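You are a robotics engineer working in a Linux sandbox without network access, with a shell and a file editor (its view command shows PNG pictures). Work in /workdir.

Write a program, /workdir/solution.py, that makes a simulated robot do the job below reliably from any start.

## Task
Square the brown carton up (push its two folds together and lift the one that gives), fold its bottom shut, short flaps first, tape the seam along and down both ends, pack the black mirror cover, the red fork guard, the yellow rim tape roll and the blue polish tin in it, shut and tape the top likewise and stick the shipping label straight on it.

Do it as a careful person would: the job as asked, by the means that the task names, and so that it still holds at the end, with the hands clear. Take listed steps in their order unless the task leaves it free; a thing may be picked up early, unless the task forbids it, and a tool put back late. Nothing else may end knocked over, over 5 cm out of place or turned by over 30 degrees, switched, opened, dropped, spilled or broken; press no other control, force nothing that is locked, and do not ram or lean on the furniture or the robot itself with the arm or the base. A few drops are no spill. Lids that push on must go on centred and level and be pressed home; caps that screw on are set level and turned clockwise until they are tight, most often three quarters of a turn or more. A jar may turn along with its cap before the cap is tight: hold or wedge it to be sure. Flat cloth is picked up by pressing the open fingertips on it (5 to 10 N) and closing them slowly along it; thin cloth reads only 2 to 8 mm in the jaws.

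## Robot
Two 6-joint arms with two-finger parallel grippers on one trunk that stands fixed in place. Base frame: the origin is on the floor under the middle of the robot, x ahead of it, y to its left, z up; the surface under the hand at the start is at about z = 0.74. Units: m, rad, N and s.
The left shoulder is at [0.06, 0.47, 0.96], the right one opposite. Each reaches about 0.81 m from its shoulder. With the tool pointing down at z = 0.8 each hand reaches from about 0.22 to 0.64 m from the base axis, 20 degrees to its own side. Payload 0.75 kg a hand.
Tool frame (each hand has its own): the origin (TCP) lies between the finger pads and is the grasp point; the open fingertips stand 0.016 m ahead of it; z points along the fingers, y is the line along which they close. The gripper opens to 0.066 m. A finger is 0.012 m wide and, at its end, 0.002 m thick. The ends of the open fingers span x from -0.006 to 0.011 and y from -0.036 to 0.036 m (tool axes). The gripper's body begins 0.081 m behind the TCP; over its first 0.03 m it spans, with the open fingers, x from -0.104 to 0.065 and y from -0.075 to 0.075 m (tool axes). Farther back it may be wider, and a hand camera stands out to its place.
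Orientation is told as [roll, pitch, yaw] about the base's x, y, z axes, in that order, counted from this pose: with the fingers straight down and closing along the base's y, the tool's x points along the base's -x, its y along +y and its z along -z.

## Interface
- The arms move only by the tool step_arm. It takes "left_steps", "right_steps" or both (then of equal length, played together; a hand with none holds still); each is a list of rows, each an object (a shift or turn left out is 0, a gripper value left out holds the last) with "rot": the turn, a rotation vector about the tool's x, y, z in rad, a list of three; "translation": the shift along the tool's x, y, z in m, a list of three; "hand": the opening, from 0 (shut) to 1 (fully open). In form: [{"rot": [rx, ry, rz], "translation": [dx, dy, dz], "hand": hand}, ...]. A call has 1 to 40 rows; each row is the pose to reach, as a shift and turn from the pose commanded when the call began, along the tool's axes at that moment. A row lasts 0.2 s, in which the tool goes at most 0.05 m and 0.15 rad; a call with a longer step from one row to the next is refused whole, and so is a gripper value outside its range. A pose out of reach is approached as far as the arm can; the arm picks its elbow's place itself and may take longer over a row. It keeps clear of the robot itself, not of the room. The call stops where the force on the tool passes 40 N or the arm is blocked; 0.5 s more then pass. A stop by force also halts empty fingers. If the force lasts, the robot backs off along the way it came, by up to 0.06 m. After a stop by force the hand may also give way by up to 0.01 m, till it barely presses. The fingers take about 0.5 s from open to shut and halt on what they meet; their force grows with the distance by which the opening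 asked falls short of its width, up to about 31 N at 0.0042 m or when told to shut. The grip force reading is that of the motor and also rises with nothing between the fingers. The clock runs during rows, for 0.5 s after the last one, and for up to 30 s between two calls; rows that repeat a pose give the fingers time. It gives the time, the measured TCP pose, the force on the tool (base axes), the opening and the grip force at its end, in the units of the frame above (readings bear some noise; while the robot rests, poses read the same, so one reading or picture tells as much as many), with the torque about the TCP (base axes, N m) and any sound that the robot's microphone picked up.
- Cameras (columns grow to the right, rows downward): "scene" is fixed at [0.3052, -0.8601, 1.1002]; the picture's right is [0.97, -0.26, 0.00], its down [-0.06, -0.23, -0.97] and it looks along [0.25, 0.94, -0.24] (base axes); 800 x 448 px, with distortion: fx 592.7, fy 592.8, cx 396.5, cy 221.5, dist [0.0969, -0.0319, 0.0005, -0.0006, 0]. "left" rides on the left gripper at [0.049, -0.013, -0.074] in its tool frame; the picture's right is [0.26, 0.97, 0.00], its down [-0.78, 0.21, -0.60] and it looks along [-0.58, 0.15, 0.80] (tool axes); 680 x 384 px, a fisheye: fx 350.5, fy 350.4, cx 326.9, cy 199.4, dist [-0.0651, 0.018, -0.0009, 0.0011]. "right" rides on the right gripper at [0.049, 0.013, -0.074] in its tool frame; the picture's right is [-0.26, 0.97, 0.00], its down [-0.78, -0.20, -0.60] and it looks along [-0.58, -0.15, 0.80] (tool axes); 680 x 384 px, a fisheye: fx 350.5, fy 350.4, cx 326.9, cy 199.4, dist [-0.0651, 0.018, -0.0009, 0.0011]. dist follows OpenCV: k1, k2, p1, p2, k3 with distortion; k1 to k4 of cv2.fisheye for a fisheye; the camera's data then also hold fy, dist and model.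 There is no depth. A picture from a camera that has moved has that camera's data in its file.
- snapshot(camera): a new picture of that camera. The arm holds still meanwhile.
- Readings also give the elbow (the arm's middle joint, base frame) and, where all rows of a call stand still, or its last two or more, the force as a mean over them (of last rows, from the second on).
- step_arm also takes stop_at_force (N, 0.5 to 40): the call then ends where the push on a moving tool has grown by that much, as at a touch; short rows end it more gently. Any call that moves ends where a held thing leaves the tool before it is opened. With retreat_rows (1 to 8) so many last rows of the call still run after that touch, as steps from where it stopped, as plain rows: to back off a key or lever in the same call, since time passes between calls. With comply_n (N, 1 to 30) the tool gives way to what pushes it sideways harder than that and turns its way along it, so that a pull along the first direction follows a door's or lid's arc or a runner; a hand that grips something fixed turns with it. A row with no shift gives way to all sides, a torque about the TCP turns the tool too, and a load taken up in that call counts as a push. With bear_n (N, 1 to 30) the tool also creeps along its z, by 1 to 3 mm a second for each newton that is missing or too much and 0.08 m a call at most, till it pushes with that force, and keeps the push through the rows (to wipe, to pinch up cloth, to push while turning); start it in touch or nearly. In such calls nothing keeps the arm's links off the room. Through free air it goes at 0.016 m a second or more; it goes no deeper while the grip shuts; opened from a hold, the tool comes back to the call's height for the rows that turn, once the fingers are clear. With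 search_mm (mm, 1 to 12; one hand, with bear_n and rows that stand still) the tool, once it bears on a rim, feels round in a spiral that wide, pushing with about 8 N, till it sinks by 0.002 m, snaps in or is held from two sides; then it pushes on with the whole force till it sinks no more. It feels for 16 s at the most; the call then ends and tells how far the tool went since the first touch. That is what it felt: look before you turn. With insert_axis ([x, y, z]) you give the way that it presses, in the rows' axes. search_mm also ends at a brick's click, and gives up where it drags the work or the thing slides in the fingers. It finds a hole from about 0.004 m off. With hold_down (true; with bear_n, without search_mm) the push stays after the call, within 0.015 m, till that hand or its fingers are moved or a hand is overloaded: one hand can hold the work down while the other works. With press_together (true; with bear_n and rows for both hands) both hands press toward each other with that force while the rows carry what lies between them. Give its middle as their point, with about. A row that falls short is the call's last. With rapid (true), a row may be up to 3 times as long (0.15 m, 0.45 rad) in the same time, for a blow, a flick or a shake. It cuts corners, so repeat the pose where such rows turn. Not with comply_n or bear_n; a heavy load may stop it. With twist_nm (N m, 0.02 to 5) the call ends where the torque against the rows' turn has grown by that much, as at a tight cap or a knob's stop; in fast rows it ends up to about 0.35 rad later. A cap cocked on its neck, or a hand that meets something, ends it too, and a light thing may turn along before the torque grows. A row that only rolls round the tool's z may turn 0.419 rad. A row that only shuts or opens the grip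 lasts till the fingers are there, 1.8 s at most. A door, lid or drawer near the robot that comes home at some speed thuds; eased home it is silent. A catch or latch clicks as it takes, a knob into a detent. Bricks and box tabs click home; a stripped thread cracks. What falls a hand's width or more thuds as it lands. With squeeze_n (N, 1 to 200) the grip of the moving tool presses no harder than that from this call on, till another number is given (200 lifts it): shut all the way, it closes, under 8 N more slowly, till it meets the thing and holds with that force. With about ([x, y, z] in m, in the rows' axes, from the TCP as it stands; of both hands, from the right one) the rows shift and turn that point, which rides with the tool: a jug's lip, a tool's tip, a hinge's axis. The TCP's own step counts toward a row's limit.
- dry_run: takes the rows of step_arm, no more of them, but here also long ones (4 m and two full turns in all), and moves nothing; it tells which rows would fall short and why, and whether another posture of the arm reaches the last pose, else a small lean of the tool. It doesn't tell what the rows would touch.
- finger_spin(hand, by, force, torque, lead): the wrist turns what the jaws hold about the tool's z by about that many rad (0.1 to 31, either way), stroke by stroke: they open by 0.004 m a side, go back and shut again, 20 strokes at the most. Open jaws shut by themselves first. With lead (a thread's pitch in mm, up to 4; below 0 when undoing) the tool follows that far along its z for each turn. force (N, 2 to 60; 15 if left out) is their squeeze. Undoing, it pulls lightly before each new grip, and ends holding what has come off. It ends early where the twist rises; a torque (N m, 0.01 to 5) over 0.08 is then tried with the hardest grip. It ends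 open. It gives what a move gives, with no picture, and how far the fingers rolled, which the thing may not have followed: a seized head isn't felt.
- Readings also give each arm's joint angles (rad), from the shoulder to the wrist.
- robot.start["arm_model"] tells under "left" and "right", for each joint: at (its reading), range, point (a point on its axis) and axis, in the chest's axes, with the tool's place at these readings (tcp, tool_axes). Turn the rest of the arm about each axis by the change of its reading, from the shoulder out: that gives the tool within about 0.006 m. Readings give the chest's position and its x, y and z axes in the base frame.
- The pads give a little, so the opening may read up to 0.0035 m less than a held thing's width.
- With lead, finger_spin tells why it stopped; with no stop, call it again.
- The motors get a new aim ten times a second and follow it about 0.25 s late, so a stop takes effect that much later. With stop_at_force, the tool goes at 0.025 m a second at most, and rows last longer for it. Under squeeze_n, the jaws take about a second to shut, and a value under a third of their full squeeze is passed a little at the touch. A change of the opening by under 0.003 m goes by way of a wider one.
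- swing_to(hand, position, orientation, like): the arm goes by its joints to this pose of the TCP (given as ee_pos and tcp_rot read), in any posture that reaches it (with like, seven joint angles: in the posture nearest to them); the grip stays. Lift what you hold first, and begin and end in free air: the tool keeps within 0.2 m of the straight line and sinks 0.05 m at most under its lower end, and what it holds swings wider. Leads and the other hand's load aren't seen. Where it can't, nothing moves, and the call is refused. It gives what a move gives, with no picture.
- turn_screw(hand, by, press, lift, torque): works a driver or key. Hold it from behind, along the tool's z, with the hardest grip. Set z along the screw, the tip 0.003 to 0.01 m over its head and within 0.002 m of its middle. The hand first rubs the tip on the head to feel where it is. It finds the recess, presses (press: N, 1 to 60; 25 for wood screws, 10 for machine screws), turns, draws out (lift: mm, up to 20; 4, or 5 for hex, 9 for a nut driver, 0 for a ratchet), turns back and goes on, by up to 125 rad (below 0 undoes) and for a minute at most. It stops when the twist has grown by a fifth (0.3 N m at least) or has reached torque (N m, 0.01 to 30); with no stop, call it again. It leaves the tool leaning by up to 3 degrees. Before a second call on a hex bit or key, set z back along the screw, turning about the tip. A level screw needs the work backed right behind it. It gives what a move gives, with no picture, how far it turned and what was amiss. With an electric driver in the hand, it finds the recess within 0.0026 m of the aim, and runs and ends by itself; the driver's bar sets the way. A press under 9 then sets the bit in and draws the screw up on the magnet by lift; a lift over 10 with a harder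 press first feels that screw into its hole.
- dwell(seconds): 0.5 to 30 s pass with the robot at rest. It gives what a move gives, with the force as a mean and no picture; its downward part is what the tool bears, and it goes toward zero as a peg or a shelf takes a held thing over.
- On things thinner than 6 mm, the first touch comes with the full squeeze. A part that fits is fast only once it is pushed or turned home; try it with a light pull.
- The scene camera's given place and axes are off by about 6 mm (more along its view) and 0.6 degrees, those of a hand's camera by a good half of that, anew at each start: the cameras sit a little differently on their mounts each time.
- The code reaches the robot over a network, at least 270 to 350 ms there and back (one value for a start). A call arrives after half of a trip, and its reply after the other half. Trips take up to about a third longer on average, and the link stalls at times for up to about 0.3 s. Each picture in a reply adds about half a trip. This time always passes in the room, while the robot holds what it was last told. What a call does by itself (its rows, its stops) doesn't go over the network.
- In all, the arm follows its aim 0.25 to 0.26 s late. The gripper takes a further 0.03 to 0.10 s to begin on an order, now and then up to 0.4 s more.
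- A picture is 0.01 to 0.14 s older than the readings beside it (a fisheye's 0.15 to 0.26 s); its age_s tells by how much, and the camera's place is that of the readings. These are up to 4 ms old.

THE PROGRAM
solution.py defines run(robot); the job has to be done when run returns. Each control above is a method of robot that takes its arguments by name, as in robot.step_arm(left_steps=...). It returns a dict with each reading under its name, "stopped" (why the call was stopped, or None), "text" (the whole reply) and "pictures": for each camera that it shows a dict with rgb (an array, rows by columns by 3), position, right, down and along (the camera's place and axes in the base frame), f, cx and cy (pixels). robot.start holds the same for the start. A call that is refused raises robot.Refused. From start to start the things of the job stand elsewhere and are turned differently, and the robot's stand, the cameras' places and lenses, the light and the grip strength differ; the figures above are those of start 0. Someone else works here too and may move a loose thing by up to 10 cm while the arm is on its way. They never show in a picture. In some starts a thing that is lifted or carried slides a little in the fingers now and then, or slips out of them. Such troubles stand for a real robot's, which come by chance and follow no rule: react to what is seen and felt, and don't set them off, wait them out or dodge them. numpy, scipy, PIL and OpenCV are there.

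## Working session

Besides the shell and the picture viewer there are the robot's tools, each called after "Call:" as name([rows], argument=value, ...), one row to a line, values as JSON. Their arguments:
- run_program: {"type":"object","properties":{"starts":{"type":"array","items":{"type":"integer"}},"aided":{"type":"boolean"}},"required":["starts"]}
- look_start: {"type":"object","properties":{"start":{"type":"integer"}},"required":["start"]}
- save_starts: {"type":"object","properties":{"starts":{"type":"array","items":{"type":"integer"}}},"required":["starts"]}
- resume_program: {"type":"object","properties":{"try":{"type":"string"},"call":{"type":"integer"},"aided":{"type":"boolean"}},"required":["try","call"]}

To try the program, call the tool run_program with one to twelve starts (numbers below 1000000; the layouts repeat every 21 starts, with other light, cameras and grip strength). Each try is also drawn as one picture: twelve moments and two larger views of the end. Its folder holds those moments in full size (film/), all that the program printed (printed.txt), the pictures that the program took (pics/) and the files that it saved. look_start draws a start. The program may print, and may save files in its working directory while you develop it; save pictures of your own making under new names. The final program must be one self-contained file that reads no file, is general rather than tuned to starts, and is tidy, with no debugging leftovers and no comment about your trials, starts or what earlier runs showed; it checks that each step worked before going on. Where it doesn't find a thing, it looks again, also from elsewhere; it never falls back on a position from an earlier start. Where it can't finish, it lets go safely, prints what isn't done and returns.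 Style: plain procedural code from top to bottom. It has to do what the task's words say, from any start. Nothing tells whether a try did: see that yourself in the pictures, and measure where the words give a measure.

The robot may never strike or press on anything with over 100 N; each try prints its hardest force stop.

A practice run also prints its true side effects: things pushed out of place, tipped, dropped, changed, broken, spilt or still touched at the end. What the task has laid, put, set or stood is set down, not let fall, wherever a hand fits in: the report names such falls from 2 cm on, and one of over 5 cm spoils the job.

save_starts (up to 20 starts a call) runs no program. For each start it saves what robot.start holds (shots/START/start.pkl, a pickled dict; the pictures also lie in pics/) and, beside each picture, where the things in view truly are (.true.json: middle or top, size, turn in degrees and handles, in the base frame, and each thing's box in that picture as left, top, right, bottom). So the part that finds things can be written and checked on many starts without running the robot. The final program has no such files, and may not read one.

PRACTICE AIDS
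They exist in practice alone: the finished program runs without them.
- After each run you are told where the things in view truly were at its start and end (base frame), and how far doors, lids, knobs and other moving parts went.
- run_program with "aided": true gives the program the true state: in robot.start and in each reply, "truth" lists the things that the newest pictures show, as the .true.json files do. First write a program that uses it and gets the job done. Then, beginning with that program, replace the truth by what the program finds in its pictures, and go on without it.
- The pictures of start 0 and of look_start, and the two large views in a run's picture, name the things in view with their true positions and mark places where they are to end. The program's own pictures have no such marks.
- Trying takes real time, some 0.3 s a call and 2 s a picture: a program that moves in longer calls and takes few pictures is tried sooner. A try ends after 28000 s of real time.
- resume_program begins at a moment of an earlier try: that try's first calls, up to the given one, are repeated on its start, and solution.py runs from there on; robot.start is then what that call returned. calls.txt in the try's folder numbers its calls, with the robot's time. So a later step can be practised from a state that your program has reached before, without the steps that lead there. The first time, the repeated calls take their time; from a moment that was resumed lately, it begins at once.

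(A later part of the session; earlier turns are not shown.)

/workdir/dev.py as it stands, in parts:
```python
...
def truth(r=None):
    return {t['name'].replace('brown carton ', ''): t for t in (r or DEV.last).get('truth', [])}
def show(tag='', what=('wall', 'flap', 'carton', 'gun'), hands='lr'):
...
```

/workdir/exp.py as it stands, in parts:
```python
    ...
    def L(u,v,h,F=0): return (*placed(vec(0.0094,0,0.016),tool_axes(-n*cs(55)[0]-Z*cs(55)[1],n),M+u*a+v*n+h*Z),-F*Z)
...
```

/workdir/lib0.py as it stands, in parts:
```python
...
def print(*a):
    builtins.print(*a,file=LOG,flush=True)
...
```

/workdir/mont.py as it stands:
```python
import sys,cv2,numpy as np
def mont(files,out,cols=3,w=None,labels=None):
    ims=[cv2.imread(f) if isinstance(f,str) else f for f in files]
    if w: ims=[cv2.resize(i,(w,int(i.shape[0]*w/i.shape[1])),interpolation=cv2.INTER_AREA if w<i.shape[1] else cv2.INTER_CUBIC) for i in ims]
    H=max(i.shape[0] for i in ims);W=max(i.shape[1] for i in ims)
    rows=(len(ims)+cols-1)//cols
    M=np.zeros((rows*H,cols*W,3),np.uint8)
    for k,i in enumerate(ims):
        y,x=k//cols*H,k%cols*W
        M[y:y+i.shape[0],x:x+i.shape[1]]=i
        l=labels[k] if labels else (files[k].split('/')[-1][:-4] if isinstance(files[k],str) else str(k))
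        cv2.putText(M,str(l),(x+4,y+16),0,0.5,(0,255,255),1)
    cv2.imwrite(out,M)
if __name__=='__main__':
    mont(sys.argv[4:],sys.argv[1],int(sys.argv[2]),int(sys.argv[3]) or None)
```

```bash
cd /workdir; cat runs/021_start3/log.txt | cut -c1-210; cat runs/027_start3/log.txt | cut -c1-230; cat col.py | head -60
```

```text
#4 down L e[-2  1  0] F[-4  0 10] w50 R e[-3 -1 -1] F[-2 -3  2] w50 | 
#7 arc30 L e[0 1 0] F[0 9 0] w50 R e[ 0 -1 -3] F[ -1 -11  -2] w50 | BW 150, carton [0.381, 0.137, 0.743] y-91 t1, LW 29, RW 29
gap 0.34857625557210525 0.3485490928127226
#9 level L e[-2 -2 -1] F[ 3  3 -3] w50 R e[0 2 0] F[ 4 -2  0] w50 | BW 127, carton [0.38, 0.134, 0.78] y-90 t21, LW 52, RW 52
      gap 323 model 323 [array([  21.,   15.,  128.,   58.,   38., -114.]), array([ 39.,  26., 108.,  52.,  36., -94.])]
#11 lift L e[-4 -6  1] F[ 1  3 -4] w50 R e[-6  7  0] F[ 3  1 -2] w50 | BW 108, carton [0.376, 0.082, 0.889] y-90 t29, LW 71, RW 71
      gap 294 model 294 [array([  22.,    4.,  125.,   72.,   52., -114.]), array([  30.,   10.,  118.,   73.,   51., -114.])]
#13 flip L e[-5 -5 -2] F[0 2 1] w50 R e[-4  5 -1] F[ 2 -2  1] w50 | BW 82, carton [0.287, 0.064, 0.916] y-128 t91, LW 98, RW 98
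      gap 242 model 240 [array([ 18.,  32., 113.,  88.,  90., -52.]), array([ 25.,  35., 105.,  92.,  90., -52.])]
#15 down L e[-3 -5 -1] F[-3  2  3] w50 R e[-3  4  1] F[-4 -3  3] w50 | BW 82, carton [0.288, 0.064, 0.866] y-128 t90, LW 97, RW 97
      gap 243 model 241 [array([ 18.,  41., 111.,  88.,  90., -59.]), array([ 24.,  43., 103.,  93.,  90., -58.])]
#17 to 100 L e[-3 -3 -1] F[-3  4  2] w50 R e[-4  3  0] F[-5 -5  3] w50 | BW 73, carton [0.285, 0.058, 0.866] y-131 t90, LW 106, RW 106
      gap 223 model 221 [array([ 20.,  41., 110.,  89.,  89., -59.]), array([ 26.,  44., 102.,  94.,  89., -58.])]
#19    back 90 L e[-1  0 -3] F[ 3  0 -4] w50 R e[-1  1 -3] F[ 4  2 -3] w50 | BW 86, carton [0.292, 0.068, 0.866] y-127 t90, LW 94, RW 94
      gap 251 model 249 [array([ 17.,  41., 111.,  88.,  90., -60.]), array([ 24.,  44., 103.,  93.,  90., -59.])]
#21    back 80 L e[-2 -1 -3] F[ 3 -1 -3] w50 R e[-2  1 -4] F[ 4  1 -5] w50 | BW 95, carton [0.296, 0.074, 0.866] y-123 t90, LW 84, RW 84
      gap 271 model 270 [array([ 16.,  40., 112.,  87.,  90., -60.]), array([ 23.,  44., 104.,  92.,  91., -59.])]
#23    back 70 L e[-2 -1 -3] F[ 4 -1 -4] w50 R e[-2  2 -4] F[ 4  2 -4] w50 | BW 104, carton [0.301, 0.08, 0.866] y-120 t90, LW 75, RW 75
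      gap 288 model 287 [array([ 15.,  40., 113.,  85.,  91., -60.]), array([ 22.,  43., 105.,  91.,  92., -60.])]
#25    back 60 L e[-3 -1 -3] F[ 3 -2 -4] w50 R e[-2  2 -4] F[ 4  1 -3] w50 | BW 109, carton [0.304, 0.083, 0.866] y-118 t90, LW 70, RW 70
      gap 304 model 297 [array([ 14.,  40., 113.,  84.,  92., -61.]), array([ 20.,  43., 106.,  90.,  92., -60.])]
#27    back 50 L e[-2 -1 -3] F[ 4 -1 -4] w50 R e[-2  1 -4] F[ 4  2 -4] w50 | BW 109, carton [0.304, 0.083, 0.866] y-118 t90, LW 70, RW 70
      gap 319 model 297 [array([ 13.,  40., 114.,  83.,  92., -61.]), array([ 20.,  43., 106.,  89.,  93., -61.])]
#29 to 120 L e[-3 -4  0] F[-4  3  2] w50 R e[-4  3  0] F[-4 -5  3] w50 | BW 53, carton [0.279, 0.039, 0.867] y-135 t90, LW 126, RW 126
      gap 175 model 171 [array([ 23.,  41., 108.,  92.,  87., -57.]), array([ 29.,  45.,  99.,  96.,  87., -56.])]
#31    back 110 L e[-1 -1 -2] F[ 4 -1 -2] w50 R e[-1  0 -4] F[ 5  2 -3] w50 | BW 65, carton [0.284, 0.051, 0.866] y-133 t90, LW 114, RW 114
      gap 205 model 202 [array([ 21.,  41., 109.,  91.,  89., -58.]), array([ 27.,  45., 101.,  95.,  88., -57.])]
#33    back 100 L e[-2  0 -4] F[ 4  0 -4] w50 R e[-2  1 -4] F[ 4  2 -5] w50 | BW 75, carton [0.287, 0.06, 0.866] y-130 t90, LW 104, RW 104
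      gap 229 model 226 [array([ 19.,  41., 111.,  89.,  89., -59.]), array([ 25.,  44., 102.,  94.,  89., -58.])]
#35    back 90 L e[-2 -1 -4] F[ 4 -1 -4] w50 R e[-2  1 -5] F[ 4  2 -3] w50 | BW 85, carton [0.291, 0.067, 0.866] y-127 t90, LW 94, RW 94
      gap 250 model 248 [array([ 18.,  41., 111.,  88.,  90., -60.]), array([ 24.,  44., 103.,  92.,  90., -58.])]
#37    back 80 L e[-3 -1 -4] F[ 4 -2 -3] w50 R e[-2  1 -4] F[ 4  2 -4] w50 | BW 95, carton [0.295, 0.074, 0.866] y-124 t90, LW 85, RW 85
      gap 271 model 268 [array([ 16.,  41., 112.,  87.,  91., -60.]), array([ 23.,  44., 104.,  91.,  91., -59.])]
#39    back 70 L e[-3 -1 -3] F[ 3 -1 -4] w50 R e[-3  2 -4] F[ 5  2 -3] w50 | BW 95, carton [0.295, 0.074, 0.866] y-124 t90, LW 85, RW 85
      gap 288 model 268 [array([ 15.,  40., 113.,  85.,  91., -61.]), array([ 22.,  43., 105.,  90.,  91., -60.])]
#41 to 140 L e[ 8 11  0] F[-5 18  4] w50 R e[  6 -11  -1] F[ -8 -20   5] w50 | BW 45, carton [0.288, 0.031, 0.867] y-138 t90, LW 135, RW 135
      gap 151 model 149 [array([ 24.,  42., 106.,  94.,  86., -56.]), array([ 30.,  46.,  97.,  98.,  86., -55.])]
#43    back 130 L e[-1  0 -4] F[ 4 -1 -3] w50 R e[ 0  0 -3] F[ 5  2 -3] w50 | BW 46, carton [0.28, 0.031, 0.866] y-137 t90, LW 133, RW 133
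      gap 155 model 153 [array([ 24.,  42., 107.,  94.,  87., -57.]), array([ 30.,  46.,  97.,  97.,  87., -55.])]
#45    back 120 L e[-2 -1 -5] F[ 4 -1 -3] w50 R e[-2  1 -4] F[ 4  3 -5] w50 | BW 56, carton [0.28, 0.042, 0.866] y-135 t90, LW 123, RW 123
      gap 180 model 178 [array([ 22.,  42., 108.,  92.,  88., -58.]), array([ 28.,  46.,  99.,  96.,  88., -56.])]
#47    back 110 L e[-2 -1 -5] F[ 4 -2 -4] w50 R e[-1  2 -5] F[ 4  3 -4] w50 | BW 66, carton [0.283, 0.052, 0.866] y-134 t90, LW 114, RW 114
      gap 204 model 202 [array([ 21.,  42., 109.,  91.,  88., -58.]), array([ 27.,  45., 100.,  95.,  88., -57.])]
#49    back 100 L e[-3  0 -5] F[ 4 -1 -4] w50 R e[-2  1 -5] F[ 5  2 -4] w50 | BW 76, carton [0.285, 0.061, 0.866] y-131 t90, LW 103, RW 103
      gap 229 model 227 [array([ 19.,  41., 111.,  89.,  89., -59.]), array([ 25.,  45., 102.,  94.,  89., -58.])]
#51    back 90 L e[-3 -1 -4] F[ 4 -2 -3] w50 R e[-3  1 -4] F[ 5  3 -4] w50 | BW 84, carton [0.289, 0.067, 0.866] y-128 t90, LW 95, RW 95
      gap 250 model 246 [array([ 18.,  41., 111.,  88.,  90., -60.]), array([ 24.,  44., 104.,  93.,  90., -59.])]
(0.3, array([ 1.027,  0.355,  1.115, -0.   ,  1.671,  1.917]))
#6 down L e[0 1 1] F[ 0 -1  1] w66 R e[ 0  0 10] F[2 3 1] w0 | BBF -1, BW 92, carton [0.297, 0.075, 0.866] y-128 t90, FBF 0, LBF 81, LW 87, RBF 86, RW 87
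#8 grip L e[ 0  1 -2] F[ 1 -3  4] w2 R e[0 0 9] F[3 3 1] w0 | BBF -1, BW 92, carton [0.296, 0.076, 0.866] y-129 t90, FBF 0, LBF 81, LW 87, RBF 86, RW 87
#10 turned L e[ 1  2 -2] F[-7  8 -2] w2 R e[0 0 9] F[1 1 1] w0 | BBF -1, BW 92, carton [0.386, 0.041, 0.869] y160 t91, FBF 0, LBF 81, LW 87, RBF 86, RW 87
#13 up L e[ 1  2 -2] F[-3  5  0] w66 R e[0 0 8] F[1 2 1] w0 | BBF -1, BW 92, carton [0.386, 0.042, 0.866] y160 t90, FBF 0, LBF 81, LW 87, RBF 86, RW 87
[ 0.356 -0.029  0.866] 69.44395478041652
#17 near L e[0 0 0] F[ 1 -1  2] w66 R e[0 1 2] F[1 1 2] w0 | BBF -1, BW 92, carton [0.386, 0.042, 0.866] y160 t90, FBF 0, LBF 81, LW 87, RBF 86, RW 87
#19 15 L e[4 5 0] F[-6  8  1] w66 R e[ 4 -4  0] F[-4 -9  0] w0 | BBF 12, BW 91, carton [0.387, 0.037, 0.866] y159 t90, FBF 9, LBF 81, LW 88, RBF 86, RW 88
#21 30 L e[8 9 3] F[-6 13  5] w66 R e[ 6 -7  1] F[ -4 -13   2] w0 | BBF 26, BW 90, carton [0.388, 0.036, 0.866] y159 t90, FBF 19, LBF 82, LW 89, RBF 86, RW 89
#23 45 L e[8 6 3] F[-2  8  3] w66 R e[10 -7  2] F[ -2 -10   1] w0 | BBF 40, BW 90, carton [0.389, 0.037, 0.866] y160 t90, FBF 37, LBF 85, LW 89, RBF 86, RW 89
#25 60 L e[8 5 4] F[-1  8  6] w66 R e[10 -6  2] F[-3 -8  4] w0 | BBF 54, BW 90, carton [0.389, 0.037, 0.866] y160 t90, FBF 51, LBF 87, LW 89, RBF 87, RW 89
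#27 75 L e[8 4 3] F[2 2 7] w66 R e[10 -5  3] F[-2 -7  6] w0 | BBF 68, BW 90, carton [0.389, 0.037, 0.866] y160 t90, FBF 68, LBF 88, LW 89, RBF 88, RW 89
#29 90 L e[7 3 3] F[ 4 -1  7] w66 R e[ 9 -4  5] F[4 0 7] w0 | BBF 82, BW 90, carton [0.389, 0.038, 0.866] y160 t90, FBF 84, LBF 89, LW 89, RBF 89, RW 89
#33 back L e[ 1  0 -6] F[ 6 -6  0] w66 R e[0 1 0] F[ 4  4 -1] w0 | BBF 51, BW 91, carton [0.385, 0.038, 0.866] y160 t90, FBF 52, LBF 87, LW 89, RBF 87, RW 89
#35 up L e[ 1  0 -5] F[ 0  0 -3] w66 R e[0 1 0] F[-1  0 -4] w0 | BBF 51, BW 91, carton [0.385, 0.038, 0.866] y160 t90, FBF 52, LBF 87, LW 89, RBF 87, RW 89
#37  L e[ 1  0 -5] F[ 0  0 -3] w66 R e[0 1 0] F[-1  0 -4] w0 | BBF 51, BW 91, carton [0.385, 0.038, 0.866] y160 t90, FBF 52, LBF 87, LW 89, RBF 87, RW 89
# dev: clearance checker
from dev import *
def boxpts(x,y,z,step=0.006):
    g=[np.linspace(a,b,max(2,int((b-a)/step)+2)) for a,b in (x,y,z)]
    P=np.stack(np.meshgrid(*g,indexing='ij'),-1).reshape(-1,3)
    on=np.zeros(len(P),bool)
    for k,(a,b) in enumerate((x,y,z)): on|=(P[:,k]==a)|(P[:,k]==b)
    return P[on]
import functools
@functools.cache
def parts(hand,w):
    s=SIDE[hand]; F=[]
    for z in np.arange(0.004,-0.082,-0.008):
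        t=0.016-z
        for sg in (1,-1):
            for x in np.linspace(-0.001-t*0.354,0.0094+t*0.158,4):
                for y in (w,w+min(0.002+t*0.554,0.042)): F.append((x,sg*y,z))
    return dict(finger=np.array(F),rail=boxpts((-0.035,0.035),(-0.075,0.075),(-0.111,-0.081)),cam=boxpts((0.035,0.065),(-0.013*s-0.012,-0.013*s+0.012),(-0.1,-0.066)),
                bracket=boxpts((-0.113,-0.06),(-0.025,0.025),(-0.14,-0.094)),wrist=boxpts((-0.035,0.035),(-0.035,0.035),(-0.23,-0.111)))
def sd(P,b):
    c,R,h=b; q=np.abs((P-c)@R)-h
    return (np.linalg.norm(np.maximum(q,0),axis=1)+np.minimum(q.max(1),0)).min()
def carton(c,R,flaps,thick=0):
    """c wall centre, R columns (long, across, flap side up); flaps: dict (axis,sign,updown)->beta"""
    B={}
    for ax,(L,Wd) in enumerate(((0.105,0.075),(0.075,0.105))):
        for sg in (1,-1):
            o=R[:,ax]*sg; t=R[:,1-ax]
            B['wall%d%+d'%(ax,sg)]=(c+o*(L+0.00175+thick),np.column_stack([o,t,R[:,2]]),vec(0.00175+thick,Wd,0.0505))
            b=flaps.get((ax,sg))
            if b is not None:
                f=-o*cs(b)[1]+R[:,2]*cs(b)[0]; H=c+o*(L+0.00175)+R[:,2]*(0.047,0.0505)[ax]
                B['flap%d%+d'%(ax,sg)]=(H+f*0.0375+thick*(o*cs(b)[0]+R[:,2]*cs(b)[1]),np.column_stack([np.cross(t,f),t,f]),vec(0.00175+thick,Wd-0.002,0.0375))
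    return B
ROOM={'table':(vec(0.5,0,0.64),np.eye(3),vec(0.6,1,0.1)),'stand':(vec(-0.13,0,0.633),np.eye(3),vec(0.3,1,0.2))}
def clear(poses,B,ws={},skip=()):
    """poses: hand->pose. least clearance in mm and who"""
    out=[]; W={}
    for h,P in poses.items():
        W[h]={k:P[0]+v@P[1].T for k,v in parts(h,ws.get(h,0)).items()}
        out+=[(sd(v,b),h[0]+'.'+k+'/'+n) for k,v in W[h].items() for n,b in {**B,**ROOM}.items() if (k,n) not in skip]
    if len(W)==2:
        from scipy.spatial import cKDTree
        for k,v in W['left'].items():
            T=cKDTree(v); out+=[(T.query(u)[0].min()-0.004,'L'+k+'/R'+j) for j,u in W['right'].items()]
    return sorted(out)
def fmt(o,n=2): return ' '.join('%s %.0f'%(b,a*1e3) for a,b in o[:n])
def rooms(hand,P):
    best=max((np.array(joint_path(hand,P,f)) for f in (0,1)),key=lambda p:min(map(joint_room,p)))
    r=np.minimum(best-JOINT_RANGE[:,0],JOINT_RANGE[:,1]-best).min(0)
    return '%5.2f/q%d s%.2f'%(r.min(),r.argmin()+1,np.abs(best[:,4]).min())
```

```bash
cd /workdir; for d in runs/*; do n=$(ls $d/view*.pkl 2>/dev/null | wc -l); [ $n -gt 0 ] && echo -n "${d#runs/}:$n "; done; echo; cat runs/050*/log.txt | cut -c1-200 | grep -v '!!'; python3 - <<'E'
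import glob,cv2,pickle
from mont import *
fs=sorted(glob.glob('runs/050*/view*.pkl'))
V=[pickle.load(open(f,'rb')) for f in fs]
print([(v['n'],v['hand'][0]) for v in V])
R=[v for v in V if v['hand']=='right']; L=[v for v in V if v['hand']=='left']
mont([v['lens']['rgb'][...,::-1].copy() for v in (R[0],R[1],R[5],L[0],L[1],L[5])],'tmp/m1.png',2,None,None)
E
```

```text
014_start3:12 017_start3:10 022_start3:2 023_start3:4 025_start3:2 026_start3:4 027_start3:4 028_start3:9 029_start3:11 030_start3:18 032_start3:18 033_start3:28 035_start3:30 036_start3:33 037_start3:3 038_start3:24 039_start3:22 040_start3:1 042_start3:2 043_start3:17 044_start3:9 046_start3:23 047_start3:1 048_start3:1 049_start3:1 050_start3:26 051_start3:2 052_start3:9 053_start3:12 
   gun el 41.8 skew 10.1 [-46.7 -12.5  -7.6] roller [ 0.49  -0.313  0.802]
#379 hold L e[-2 -1 -5] F[ 3 -6 16] w66 R e[0 2 1] F[ 1  1 -6] w22 | BTF 90, carton [0.392, 0.049, 0.792] y-20 t90, FTF 90, LTF 90, RTF 90
#383 over R e[-2  2  3] F[-8 -6 -7] w22 | BTF 90, carton [0.392, 0.049, 0.792] y-20 t90, FTF 90, LTF 90, RTF 90
      roller d -38 n -15 z 28  el 42.6 skew -0.2 tilt 0.6
   gun el 42.6 skew 10.3 [-52.4 -17.5 -20.8] roller [ 0.499 -0.087  0.877]
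#387 near R e[0 0 3] F[ 0  1 -2] w22 | BTF 90, carton [0.392, 0.049, 0.792] y-20 t90, FTF 90, LTF 90, RTF 90
      roller d -33 n 3 z -55  el 42.2 skew 0.2 tilt -0.9
#391 press R e[ 4 -1 -5] F[15  3 -5] w23 | BTF 90, carton [0.391, 0.049, 0.792] y-20 t90, FTF 90, LTF 90, RTF 90
      roller d -16 n 2 z -59  el 42.5 skew 7.8 tilt -0.1
#395 up R e[ 3 -2 -7] F[ 7 -2 -8] w23 | BTF 90, carton [0.391, 0.049, 0.792] y-20 t90, FTF 90, LTF 90, RTF 90
      roller d -14 n 1 z -12  el 42.5 skew 7.6 tilt -0.0
#399 corner R e[ 1  1 -5] F[ 9  6 -2] w22 | BTF 90, carton [0.391, 0.049, 0.792] y-20 t90, FTF 90, LTF 90, RTF 90
      roller d 15 n -2 z 9  el 43.2 skew 0.5 tilt 0.9
#403 top R e[ 3 -1 -2] F[5 4 4] w22 | BTF 90, carton [0.391, 0.049, 0.792] y-20 t90, FTF 90, LTF 90, RTF 90
      roller d 74 n -2 z 8  el 43.5 skew 0.2 tilt 1.0
#408 side L e[-2  2 -5] F[ 2 -1 22] w66 R e[ 2 -2 -2] F[3 2 2] w22 | BTF 90, carton [0.391, 0.049, 0.792] y-20 t90, FTF 90, LTF 90, RTF 90
#411 top R e[ 1 -1 -3] F[ 2 -6  0] w22 | BTF 90, carton [0.391, 0.049, 0.792] y-20 t90, FTF 90, LTF 90, RTF 90
      roller d 209 n 3 z 9  el 43.6 skew 1.9 tilt -0.1
#415 corner R e[0 0 1] F[ 0  2 -2] w22 | BTF 90, carton [0.391, 0.049, 0.792] y-20 t90, FTF 90, LTF 90, RTF 90
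      roller d 240 n 2 z -10  el 44.5 skew -0.3 tilt 1.5
#419 down R e[ 6 -1  3] F[-5  2 -2] w23 | BTF 90, carton [0.391, 0.049, 0.792] y-20 t90, FTF 90, LTF 90, RTF 90
      roller d 231 n -27 z -50  el 51.9 skew -8.1 tilt 6.9
#423 cut R e[ 2  0 -5] F[-6  9 -5] w23 | BTF 90, carton [0.391, 0.049, 0.792] y-20 t90, FTF 90, LTF 90, RTF 90
      roller d 237 n -28 z -52  el 51.8 skew -8.6 tilt 9.6
#427 off R e[ 0  2 -6] F[ 1  0 -7] w22 | BTF 90, carton [0.391, 0.049, 0.792] y-20 t90, FTF 90, LTF 90, RTF 90
      roller d 267 n -17 z 29  el 49.9 skew -6.1 tilt 6.6
#436 done L e[2 1 0] F[ 3 -2 -2] w66 R e[ 1 -2 -1] F[ 0  0 -4] w66 | BTF 90, carton [0.391, 0.049, 0.792] y-20 t90, FTF 90, LTF 90, gun [0.375, -0.284, 0.769] y6 t0, RTF 90
[(9, 'r'), (13, 'l'), (17, 'l'), (19, 'r'), (21, 'l'), (23, 'r'), (25, 'l'), (27, 'r'), (29, 'l'), (31, 'r'), (33, 'l'), (35, 'r'), (37, 'l'), (39, 'r'), (45, 'l'), (47, 'r'), (49, 'l'), (51, 'r'), (53, 'l'), (55, 'r'), (57, 'l'), (59, 'r'), (61, 'l'), (63, 'r'), (73, 'r'), (76, 'l')]
```

View /workdir/tmp/m1.png

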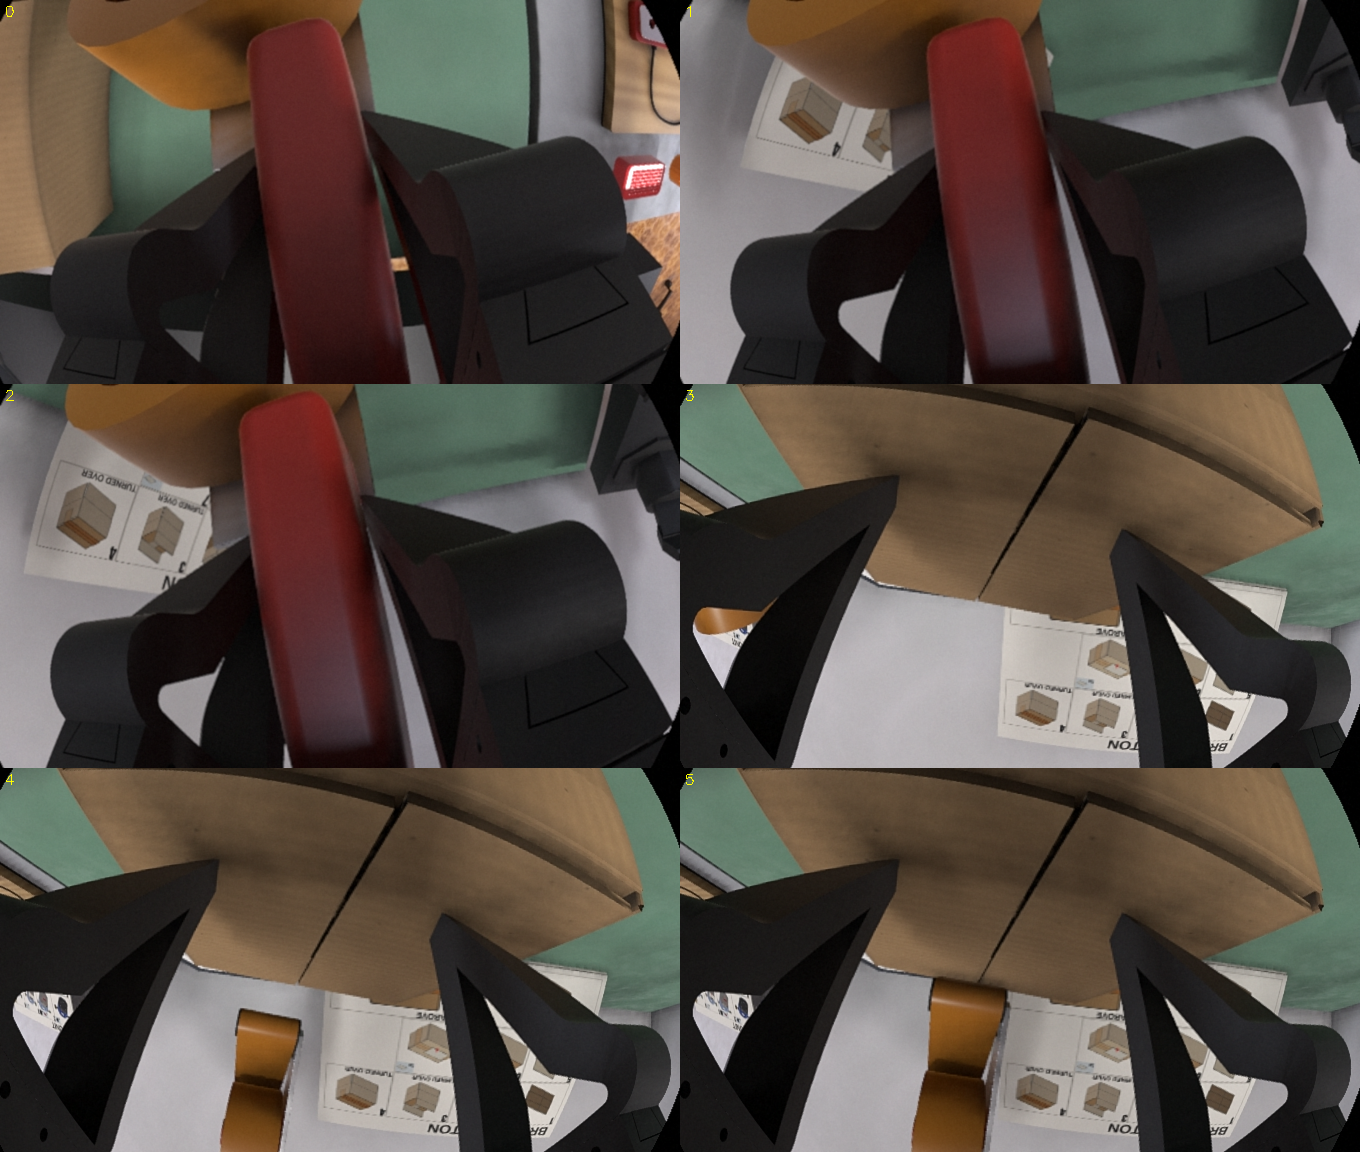

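```bash
cd /workdir; cat runs/025_start3/log.txt | cut -c1-190 | head -12; cat runs/045_start3/log.txt | cut -c1-170; python3 - <<'E'
import glob,pickle
from dev import *
seen={}
for f in sorted(glob.glob('runs/0[2345]*/view*.pkl')):
    for t in pickle.load(open(f,'rb'))['truth']:
        k=(t['name'],f[5:8]) if f[5:8] in('027','042') and 'carton' in t['name'] else (t['name'],'')
        if k not in seen and not (k[1]=='' and 'brown' in k[0]): seen[k]=t
for k,t in sorted(seen.items(),key=lambda x:x[0][::-1]): print(k[1],t['name'].replace('brown carton ',''),t.get('centre',t.get('top')),t.get('size'),t.get('yaw'),t.get('foot_top_z'),t.get('now'))
E
```

```text
[0.354 0.026 0.866] [0.616 0.788 0.   ]
#5 near L e[-1 -1 -4] F[3 0 2] w0 R e[-1  1  3] F[0 1 2] w0 | BBF 0, BW 84, carton [0.289, 0.067, 0.866] y-128 t90, leaflet [0.744, 0.13, 0.873] y-90 t0, FBF 0, LBF 0, LW 95, RBF 0, RW 95
#7 30 L e[10 10 -4] F[8 1 2] w0 R e[-1 -1  0] F[-6 -7  1] w0 | BBF 0, BW 89, carton [0.292, 0.069, 0.866] y-129 t90, leaflet [0.744, 0.13, 0.873] y-90 t0, FBF 0, LBF 19, LW 90, RBF 28, RW 90
#9 90 L e[7 7 0] F[2 3 6] w0 R e[-1  1  2] F[-3 -4  4] w0 | BBF 0, BW 89, carton [0.292, 0.069, 0.866] y-129 t90, FBF 0, LBF 87, LW 90, RBF 85, RW 90
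#11 140 L e[ 2  2 -4] F[ 0 -3 -1] w0 R e[-1  0  0] F[-1 -3  2] w0 | BBF 0, BW 89, carton [0.292, 0.069, 0.866] y-129 t90, FBF 0, LBF 141, LW 90, RBF 137, RW 90
#12 held L e[ 2  2 -4] F[ 0 -3 -1] w0 R e[-1  0  0] F[-1 -3  2] w0 | BBF 0, BW 89, carton [0.292, 0.069, 0.866] y-129 t90, FBF 0, LBF 141, LW 90, RBF 137, RW 90
#14 back L e[ 0  0 -6] F[ 0 -1 -3] w0 R e[ 1  0 -1] F[ 3  5 -2] w0 | BBF 0, BW 90, carton [0.292, 0.069, 0.866] y-128 t90, FBF 0, LBF 80, LW 89, RBF 78, RW 89
#16 140 L e[ 2  2 -6] F[ 0 -2 -1] w0 R e[ 0  0 -1] F[-2 -3  2] w0 | BBF 0, BW 90, carton [0.292, 0.069, 0.866] y-128 t90, FBF 0, LBF 142, LW 89, RBF 138, RW 89
#17 held L e[ 2  2 -6] F[ 0 -2 -1] w0 R e[ 0  0 -1] F[-2 -3  2] w0 | BBF 0, BW 90, carton [0.293, 0.069, 0.866] y-128 t90, FBF 0, LBF 138, LW 89, RBF 136, RW 89
#19 back L e[ 0 -1 -6] F[ 0  0 -4] w0 R e[ 1  1 -1] F[ 3  4 -1] w0 | BBF -1, BW 90, carton [0.293, 0.068, 0.866] y-128 t90, FBF 0, LBF 85, LW 89, RBF 82, RW 89
#21 140 L e[ 3  4 -5] F[-3  0 -2] w0 R e[-3 11 24] F[-5 -7 18] w0 | BBF -1, BW 91, carton [0.297, 0.078, 0.866] y-128 t90, FBF -2, LBF 137, LW 88, RBF 110, RW 88
#22 held L e[ 3  4 -5] F[-3  0 -2] w0 R e[-3 11 24] F[-5 -7 18] w0 | BBF -1, BW 92, carton [0.299, 0.08, 0.866] y-129 t90, FBF -2, LBF 131, LW 87, RBF 110, RW 87
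0.3
-0.13420751668647973
#339 near L e[1 0 0] F[-1 -1  2] w0 R e[0 1 3] F[-2 -2  0] w0 | BTF -42, carton [0.399, 0.058, 0.792] y-21 t90, FTF -33, LTF 0, RTF 1
#341 30 L e[-1  0  0] F[-5  7  1] w0 R e[ 6 -7 -6] F[12  4  0] w0 | BTF -42, carton [0.397, 0.056, 0.792] y-20 t90, FTF -33, LTF 27, RTF 23
#343 60 L e[0 0 0] F[-5  6  4] w0 R e[ 3 -5 -5] F[8 3 1] w0 | BTF -42, carton [0.397, 0.056, 0.792] y-20 t90, FTF -33, LTF 56, RTF 57
#345 90 L e[1 1 0] F[-2  7  5] w0 R e[ 1 -3 -3] F[6 2 4] w0 | BTF -42, carton [0.397, 0.056, 0.792] y-20 t90, FTF -33, LTF 85, RTF 88
#347 145 L e[-1 -1  0] F[1 3 3] w0 R e[-1 -2 -2] F[-5  0  2] w0 | BTF -42, carton [0.397, 0.056, 0.792] y-20 t90, FTF -33, LTF 141, RTF 143
#349 back L e[ 0  1 -4] F[ 3 -5 -2] w0 R e[-1  0 -1] F[-6 -5 -1] w0 | BTF -42, carton [0.397, 0.056, 0.792] y-20 t90, FTF -33, LTF 85, RTF 89
#351 up L e[-1 -1 -3] F[ 0  0 -3] w0 R e[ 1 -1 -7] F[ 0 -1 -3] w0 | BTF -42, carton [0.397, 0.056, 0.792] y-20 t90, FTF -33, LTF 85, RTF 89
#355 near L e[-1 -1 -1] F[-5  2  1] w0 R e[-1 -1  0] F[-3 -3  1] w0 | BTF -42, carton [0.397, 0.056, 0.792] y-20 t90, FTF -33, LTF 85, RTF 89
#357 0 L e[-6 -4 -3] F[-3  6  0] w0 R e[0 2 1] F[-4 -6  0] w0 | BTF 2, carton [0.392, 0.053, 0.794] y-19 t91, FTF 5, LTF 85, RTF 89
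#359 30 L e[-2  1 -3] F[-4  9  2] w0 R e[-1  0 -1] F[-4 -6  1] w0 | BTF 31, carton [0.392, 0.049, 0.793] y-20 t90, FTF 27, LTF 85, RTF 89
#361 90 L e[0 0 0] F[0 1 7] w0 R e[-1  0 -1] F[-3 -5  6] w0 | BTF 86, carton [0.392, 0.049, 0.792] y-20 t90, FTF 85, LTF 89, RTF 89
#363 back L e[-1  1 -5] F[ 4 -5 -1] w0 R e[ 0  1 -1] F[ 3  4 -3] w0 | BTF 51, carton [0.393, 0.049, 0.792] y-20 t90, FTF 52, LTF 88, RTF 89
#365 up L e[ 2  1 -5] F[ 0  0 -3] w0 R e[ 0  1 -1] F[-1  0 -4] w0 | BTF 51, carton [0.393, 0.049, 0.792] y-20 t90, FTF 52, LTF 88, RTF 89
 black mirror cover [0.309, 0.455, 0.755] [0.102, 0.049, 0.03] -99.0 [0.74, 0.77] None
 blue polish tin [0.444, 0.308, 0.754] [0.056, 0.056, 0.028] 96.0 [0.74, 0.768] None
 carton leaflet [0.744, 0.13, 0.873] [0.42, 0.193, 0.265] -90.0 [0.74, 1.005] None
 green indicator lamp [0.521, -0.604, 0.76] [0.038, 0.038, 0.024] -90.0 [0.748, 0.772] None
 green lamp lead [0.454, -0.658, 0.761] None None None None
 label feeder [0.561, -0.185, 0.777] [0.12, 0.118, 0.075] -90.0 [0.74, 0.815] None
 lead board [0.417, -0.642, 0.749] [0.188, 0.268, 0.018] -90.0 [0.74, 0.758] None
 red fork guard [0.476, 0.427, 0.753] [0.13, 0.042, 0.025] 81.0 [0.74, 0.765] None
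 red lamp lead [0.325, -0.658, 0.761] None None None None
 red tail lamp [0.391, -0.604, 0.76] [0.072, 0.038, 0.023] -90.0 [0.749, 0.772] None
 red tail lens [0.233, -0.615, 0.752] [0.072, 0.038, 0.025] -90.0 [0.74, 0.765] None
 red tape gun [0.364, -0.271, 0.769] [0.307, 0.125, 0.058] 10.0 [0.74, 0.798] None
 shipping label [0.535, -0.185, 0.815] [0.076, 0.114, 0.0] -90.0 [0.814, 0.816] None
 yellow rim tape roll [0.571, 0.298, 0.75] [0.056, 0.056, 0.02] 113.0 [0.74, 0.76] None
027 brown carton [0.389, 0.038, 0.866] [0.21, 0.101, 0.004] 160.0 [0.816, 0.917] None
027 back bottom flap [0.347, -0.07, 0.922] None None None 82.5
027 back top flap [0.335, -0.106, 0.778] None None None -0.2
027 back wall [0.335, -0.106, 0.866] None None None 90.9
027 front bottom flap [0.376, 0.002, 0.92] None None None 85.1
027 front top flap [0.389, 0.037, 0.778] None None None 1.1
027 inside [0.363, -0.034, 0.911] [0.198, 0.138] 160.0 None None
027 left bottom flap [0.426, -0.057, 0.914] None None None 89.4
027 left top flap [0.462, -0.07, 0.782] None None None 0.0
027 left wall [0.462, -0.07, 0.866] None None None 89.1
027 right bottom flap [0.297, -0.011, 0.914] None None None 89.3
027 right top flap [0.261, 0.002, 0.781] None None None 0.0
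027 right wall [0.261, 0.002, 0.866] None None None 89.1
042 brown carton [0.4, 0.057, 0.792] [0.21, 0.101, 0.004] -21.0 [0.742, 0.843] None
042 back top flap [0.34, -0.112, 0.871] None None None -42.5
042 back wall [0.349, -0.088, 0.792] None None None 91.1
042 front bottom flap [0.387, 0.021, 0.742] None None None 90.2
042 front top flap [0.408, 0.077, 0.875] None None None -33.2
042 left top flap [0.274, 0.022, 0.877] None None None 0.0
042 left wall [0.274, 0.022, 0.792] None None None 88.9
042 right top flap [0.474, -0.053, 0.877] None None None 0.0
042 carton leaflet [0.744, 0.13, 0.873] [0.42, 0.193, 0.265] -90.0 [0.74, 1.005] None
```

```bash
cd /workdir; for r in 039 046 047 048 049; do echo "-- $r"; grep -v '!!' runs/$r*/log.txt | cut -c1-95 | sed 's/|.*//' | paste -sd' ' | sed 's/ #/\n#/g; s/  */ /g' | tail -9; done
```

```text
-- 039
#191 corner R e[-1 0 -4] F[ 2 -8 -5] w22 roller d 16 n 3 z 4 el 43.6 skew -0.2 tilt 0.6
#195 corner R e[1 0 1] F[ 0 0 -2] w22 roller d 14 n 3 z -2 el 43.7 skew -0.0 tilt 1.2
#199 corner R e[-6 1 -5] F[-8 9 -6] w22 roller d 11 n -2 z -11 el 45.2 skew -2.0 tilt 3.0
#203 down R e[-5 1 3] F[-6 2 -1] w22 roller d 13 n -3 z -36 el 45.8 skew -3.4 tilt 2.6
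#207 down R e[-5 1 3] F[-7 3 -1] w22 roller d 12 n -5 z -57 el 46.2 skew -4.1 tilt 2.9
#211 cut R e[-2 2 -3] F[-5 8 -5] w22 roller d 13 n -6 z -63 el 46.4 skew -5.2 tilt 3.9
#215 cut R e[-2 2 -3] F[-4 8 -4] w22 roller d 11 n -6 z -62 el 45.8 skew -4.6 tilt 3.9
#219 cut R e[-4 3 2] F[-5 9 -3] w22 roller d 15 n -1 z -56 el 45.4 skew -4.7 tilt 2.9
#223 off R e[-1 2 -5] F[ 0 0 -7] w22 roller d 34 n 6 z 20 el 43.0 skew -1.4 tilt 0.8
-- 046
#397 corner R e[-7 7 -2] F[ 5 4 -1] w22 roller d 36 n 6 z 8 el 42.3 skew -0.4 tilt -0.2
#401 top R e[ 3 -1 -2] F[6 5 3] w22 roller d 74 n 0 z 8 el 42.5 skew 0.1 tilt 0.3
#406 side L e[-1 2 -5] F[ 2 -1 14] w66 R e[ 2 -1 -2] F[4 3 0] w22 
#409 top R e[ 1 -1 -2] F[ 2 -7 0] w22 roller d 207 n 3 z 9 el 42.9 skew 1.0 tilt -0.4
#413 corner R e[-1 2 2] F[-7 9 -4] w22 roller d 220 n 1 z 3 el 44.5 skew -0.5 tilt 2.3
#417 down R e[-14 9 22] F[-8 3 9] w23 roller d 221 n 2 z 2 el 48.0 skew 6.2 tilt 2.5
#421 cut R e[-2 5 20] F[-4 4 4] w22 roller d 220 n -15 z -28 el 51.8 skew -1.3 tilt 7.0
#425 off R e[-2 1 -5] F[ 0 0 -7] w22 roller d 245 n -11 z 39 el 46.5 skew -0.2 tilt 4.4
#434 done L e[3 0 0] F[ 2 -1 -1] w66 R e[ 0 -2 0] F[ 0 0 -3] w66 
-- 047
(66, 26, -15, 0, 3) (-55 0 11 s1 t0) (-0 -2 4 s-0 t0) (23 1 -11 s-0 t1) (6 -3 -17 s-2 t3) (6 -5 (66, 38, -25, 0, 3) (-48 -5 10 s-0 t1)snap,rip (1 -9 4 s0 t1)rip (34 -7 -22 s-0 t3) (5 -9 -26 s (56, 24, -12, 0, 3) (-48 -7 12 s-0 t2)snap,rip (4 -10 2 s-0 t2)rip (21 -10 -10 s-1 t3) (6 -8 -1 (49, 24, -12, 0, 3) (-49 -8 12 s0 t2)rip (5 -10 0 s-1 t3)rip (22 -8 -11 s-0 t3) (4 -10 -15 s-2 (66, 24, -12, 12, 3) (-51 -4 11 s0 t2)rip (1 -1 3 s0 t2)rip (21 -2 -8 s-0 t3) (5 -6 -15 s-2 t5) (66, 24, -12, -10, 3) (-50 -19 13 s1 t1) (3 -19 -2 s-1 t1) (21 -16 -9 s-0 t2) (3 -20 -13 s-2 t4 (66, 24, -12, 0, 1.2) (-52 -10 12 s1 t1)rip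 (3 -13 -4 s-1 t2)rip (21 -8 -11 s-1 t3) (2 -11 -14 
-- 048
(66, 24, -12, 3, 5) (-53 -0 10 s2) (-35 1 12 s2)RIP (-9 0 10 s2) (19 3 -9 s-0) (13 -2 -22 s-6)R (66, 36, -22, 3, 5) (-51 4 10 s1)SNAP,RIP (-35 2 10 s1)RIP (-11 2 12 s1)RIP (31 3 -20 s-1) (12 (56, 24, -12, 3, 5) (-51 2 11 s1)SNAP,RIP (-35 0 12 s1)RIP (-12 2 12 s1)RIP (18 4 -10 s-0) (9 - (49, 24, -12, 3, 5) (-55 -2 12 s1)SNAP,RIP (-39 -2 11 s1)RIP (-14 -5 11 s2)RIP (17 -1 -13 s-0) (66, 20, -6, 3, 5) (-56 -7 12 s2)SNAP,RIP (-40 -9 12 s2)RIP (-17 -8 13 s3)RIP (14 -5 -6 s-1) (1 (66, 24, -12, 14, 5) (-52 -12 11 s1)SNAP,RIP (-39 -15 12 s3)RIP (-13 -15 11 s2) (16 -8 -10 s-0) (66, 24, -12, -6, 5) (-57 -35 13 s3) (-38 -38 11 s3) (-14 -36 12 s3) (15 -22 -13 s-1) (6 -26 -3
-- 049
(58, 44, 44, 5) (-10 -0 11 s2)RIP (22 6 -9 s-0) (15 -4 -54 s-8)RIP (14 -4 -57 s-8) (15 -6 -56 s (58, 56, 56, 5) (-14 1 11 s2)RIP,RIP (19 3 -11 s-0) (13 -8 -69 s-8)RIP (13 -9 -72 s-8) (14 -7 - (58, 34, 34, 5) (-16 1 11 s3)RIP,RIP (19 5 -14 s-1) (12 -4 -46 s-8)RIP (14 -7 -50 s-8) (14 -7 - (58, 70, 36, 5) (-18 -8 12 s3)RIP,RIP (18 -2 -12 s-0) (13 -12 -83 s-8)RIP (15 -12 -55 s-9)SNAP (58, 44, 44, 2) (-22 -17 13 s5)RIP,RIP (18 -6 -19 s-2) (16 -14 -59 s-7)RIP (16 -16 -65 s-7)SNAP
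```

```bash
cd /workdir; python3 - <<'E'
import glob,cv2,pickle
from mont import *
V=[pickle.load(open(f,'rb')) for f in sorted(glob.glob('runs/042*/view*.pkl'))+sorted(glob.glob('runs/044*/view*.pkl'))]
print([(v['n'],v['hand'][0]) for v in V])
mont([V[k]['lens']['rgb'][...,::-1].copy() for k in (0,1,2,4,8,10)],'tmp/m1.png',2,None,None)
import json
for k in range(20):
    T={}
    for f in glob.glob('shots/%d/pics/*.true.json'%k):
        for t in json.load(open(f))['things']: T[t['name']]=t
    print(k,' '.join('%s(%d,%d,%d)'%(n.split()[-1][:2],T[n]['centre'][0]*1e3,T[n]['centre'][1]*1e3,T[n]['yaw']%180) for n in ('black mirror cover','red fork guard','yellow rim tape roll','blue polish tin') if n in T))
E
```

```text
[(15, 'l'), (17, 'l'), (9, 'l'), (11, 'l'), (22, 'l'), (24, 'l'), (35, 'l'), (37, 'l'), (48, 'l'), (50, 'l'), (54, 'l')]
0 co(632,313,172) gu(435,402,23) ro(580,471,16) ti(699,405,161)
1 co(333,345,83) gu(458,377,172) ro(692,370,82) ti(594,303,123)
2 co(278,262,82) gu(436,275,139) ro(631,225,159) ti(566,493,107)
3 co(309,455,81) gu(476,427,81) ro(571,298,113) ti(444,308,96)
4 co(505,273,5) gu(355,411,153) ro(632,66,138) ti(604,199,81)
5 co(288,297,121) gu(497,375,151) ro(523,58,96) ti(463,490,11)
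6 co(383,372,114) gu(524,421,157) ro(654,414,48) ti(567,310,28)
7 co(372,258,152) gu(601,461,41) ro(288,433,161) ti(515,294,36)
8 co(343,343,167) gu(377,476,110) ro(591,287,142) ti(482,354,43)
9 co(297,239,155) gu(406,431,119) ro(465,293,30) ti(556,283,104)
10 co(605,302,92) gu(392,352,111) ro(509,228,40) ti(557,440,64)
11 co(553,352,3) gu(315,454,25) ro(622,435,46) ti(534,205,35)
12 co(305,249,2) gu(467,389,66) ro(312,422,31) ti(316,319,3)
13 co(515,543,175) gu(318,329,143) ro(523,417,155) ti(314,492,38)
14 co(424,331,56) gu(428,484,35) ro(587,147,116) ti(561,501,130)
15 co(270,301,161) gu(350,462,74) ro(454,338,22) ti(539,148,147)
16 co(299,360,83) gu(464,446,104) ro(558,63,16) ti(559,338,125)
17 co(260,344,123) gu(588,490,174) ro(381,337,154) ti(569,293,63)
18 co(441,306,155) gu(445,477,87) ro(654,160,22) ti(608,375,42)
19 co(316,342,67) gu(595,296,111) ro(542,499,106) ti(452,396,51)
```

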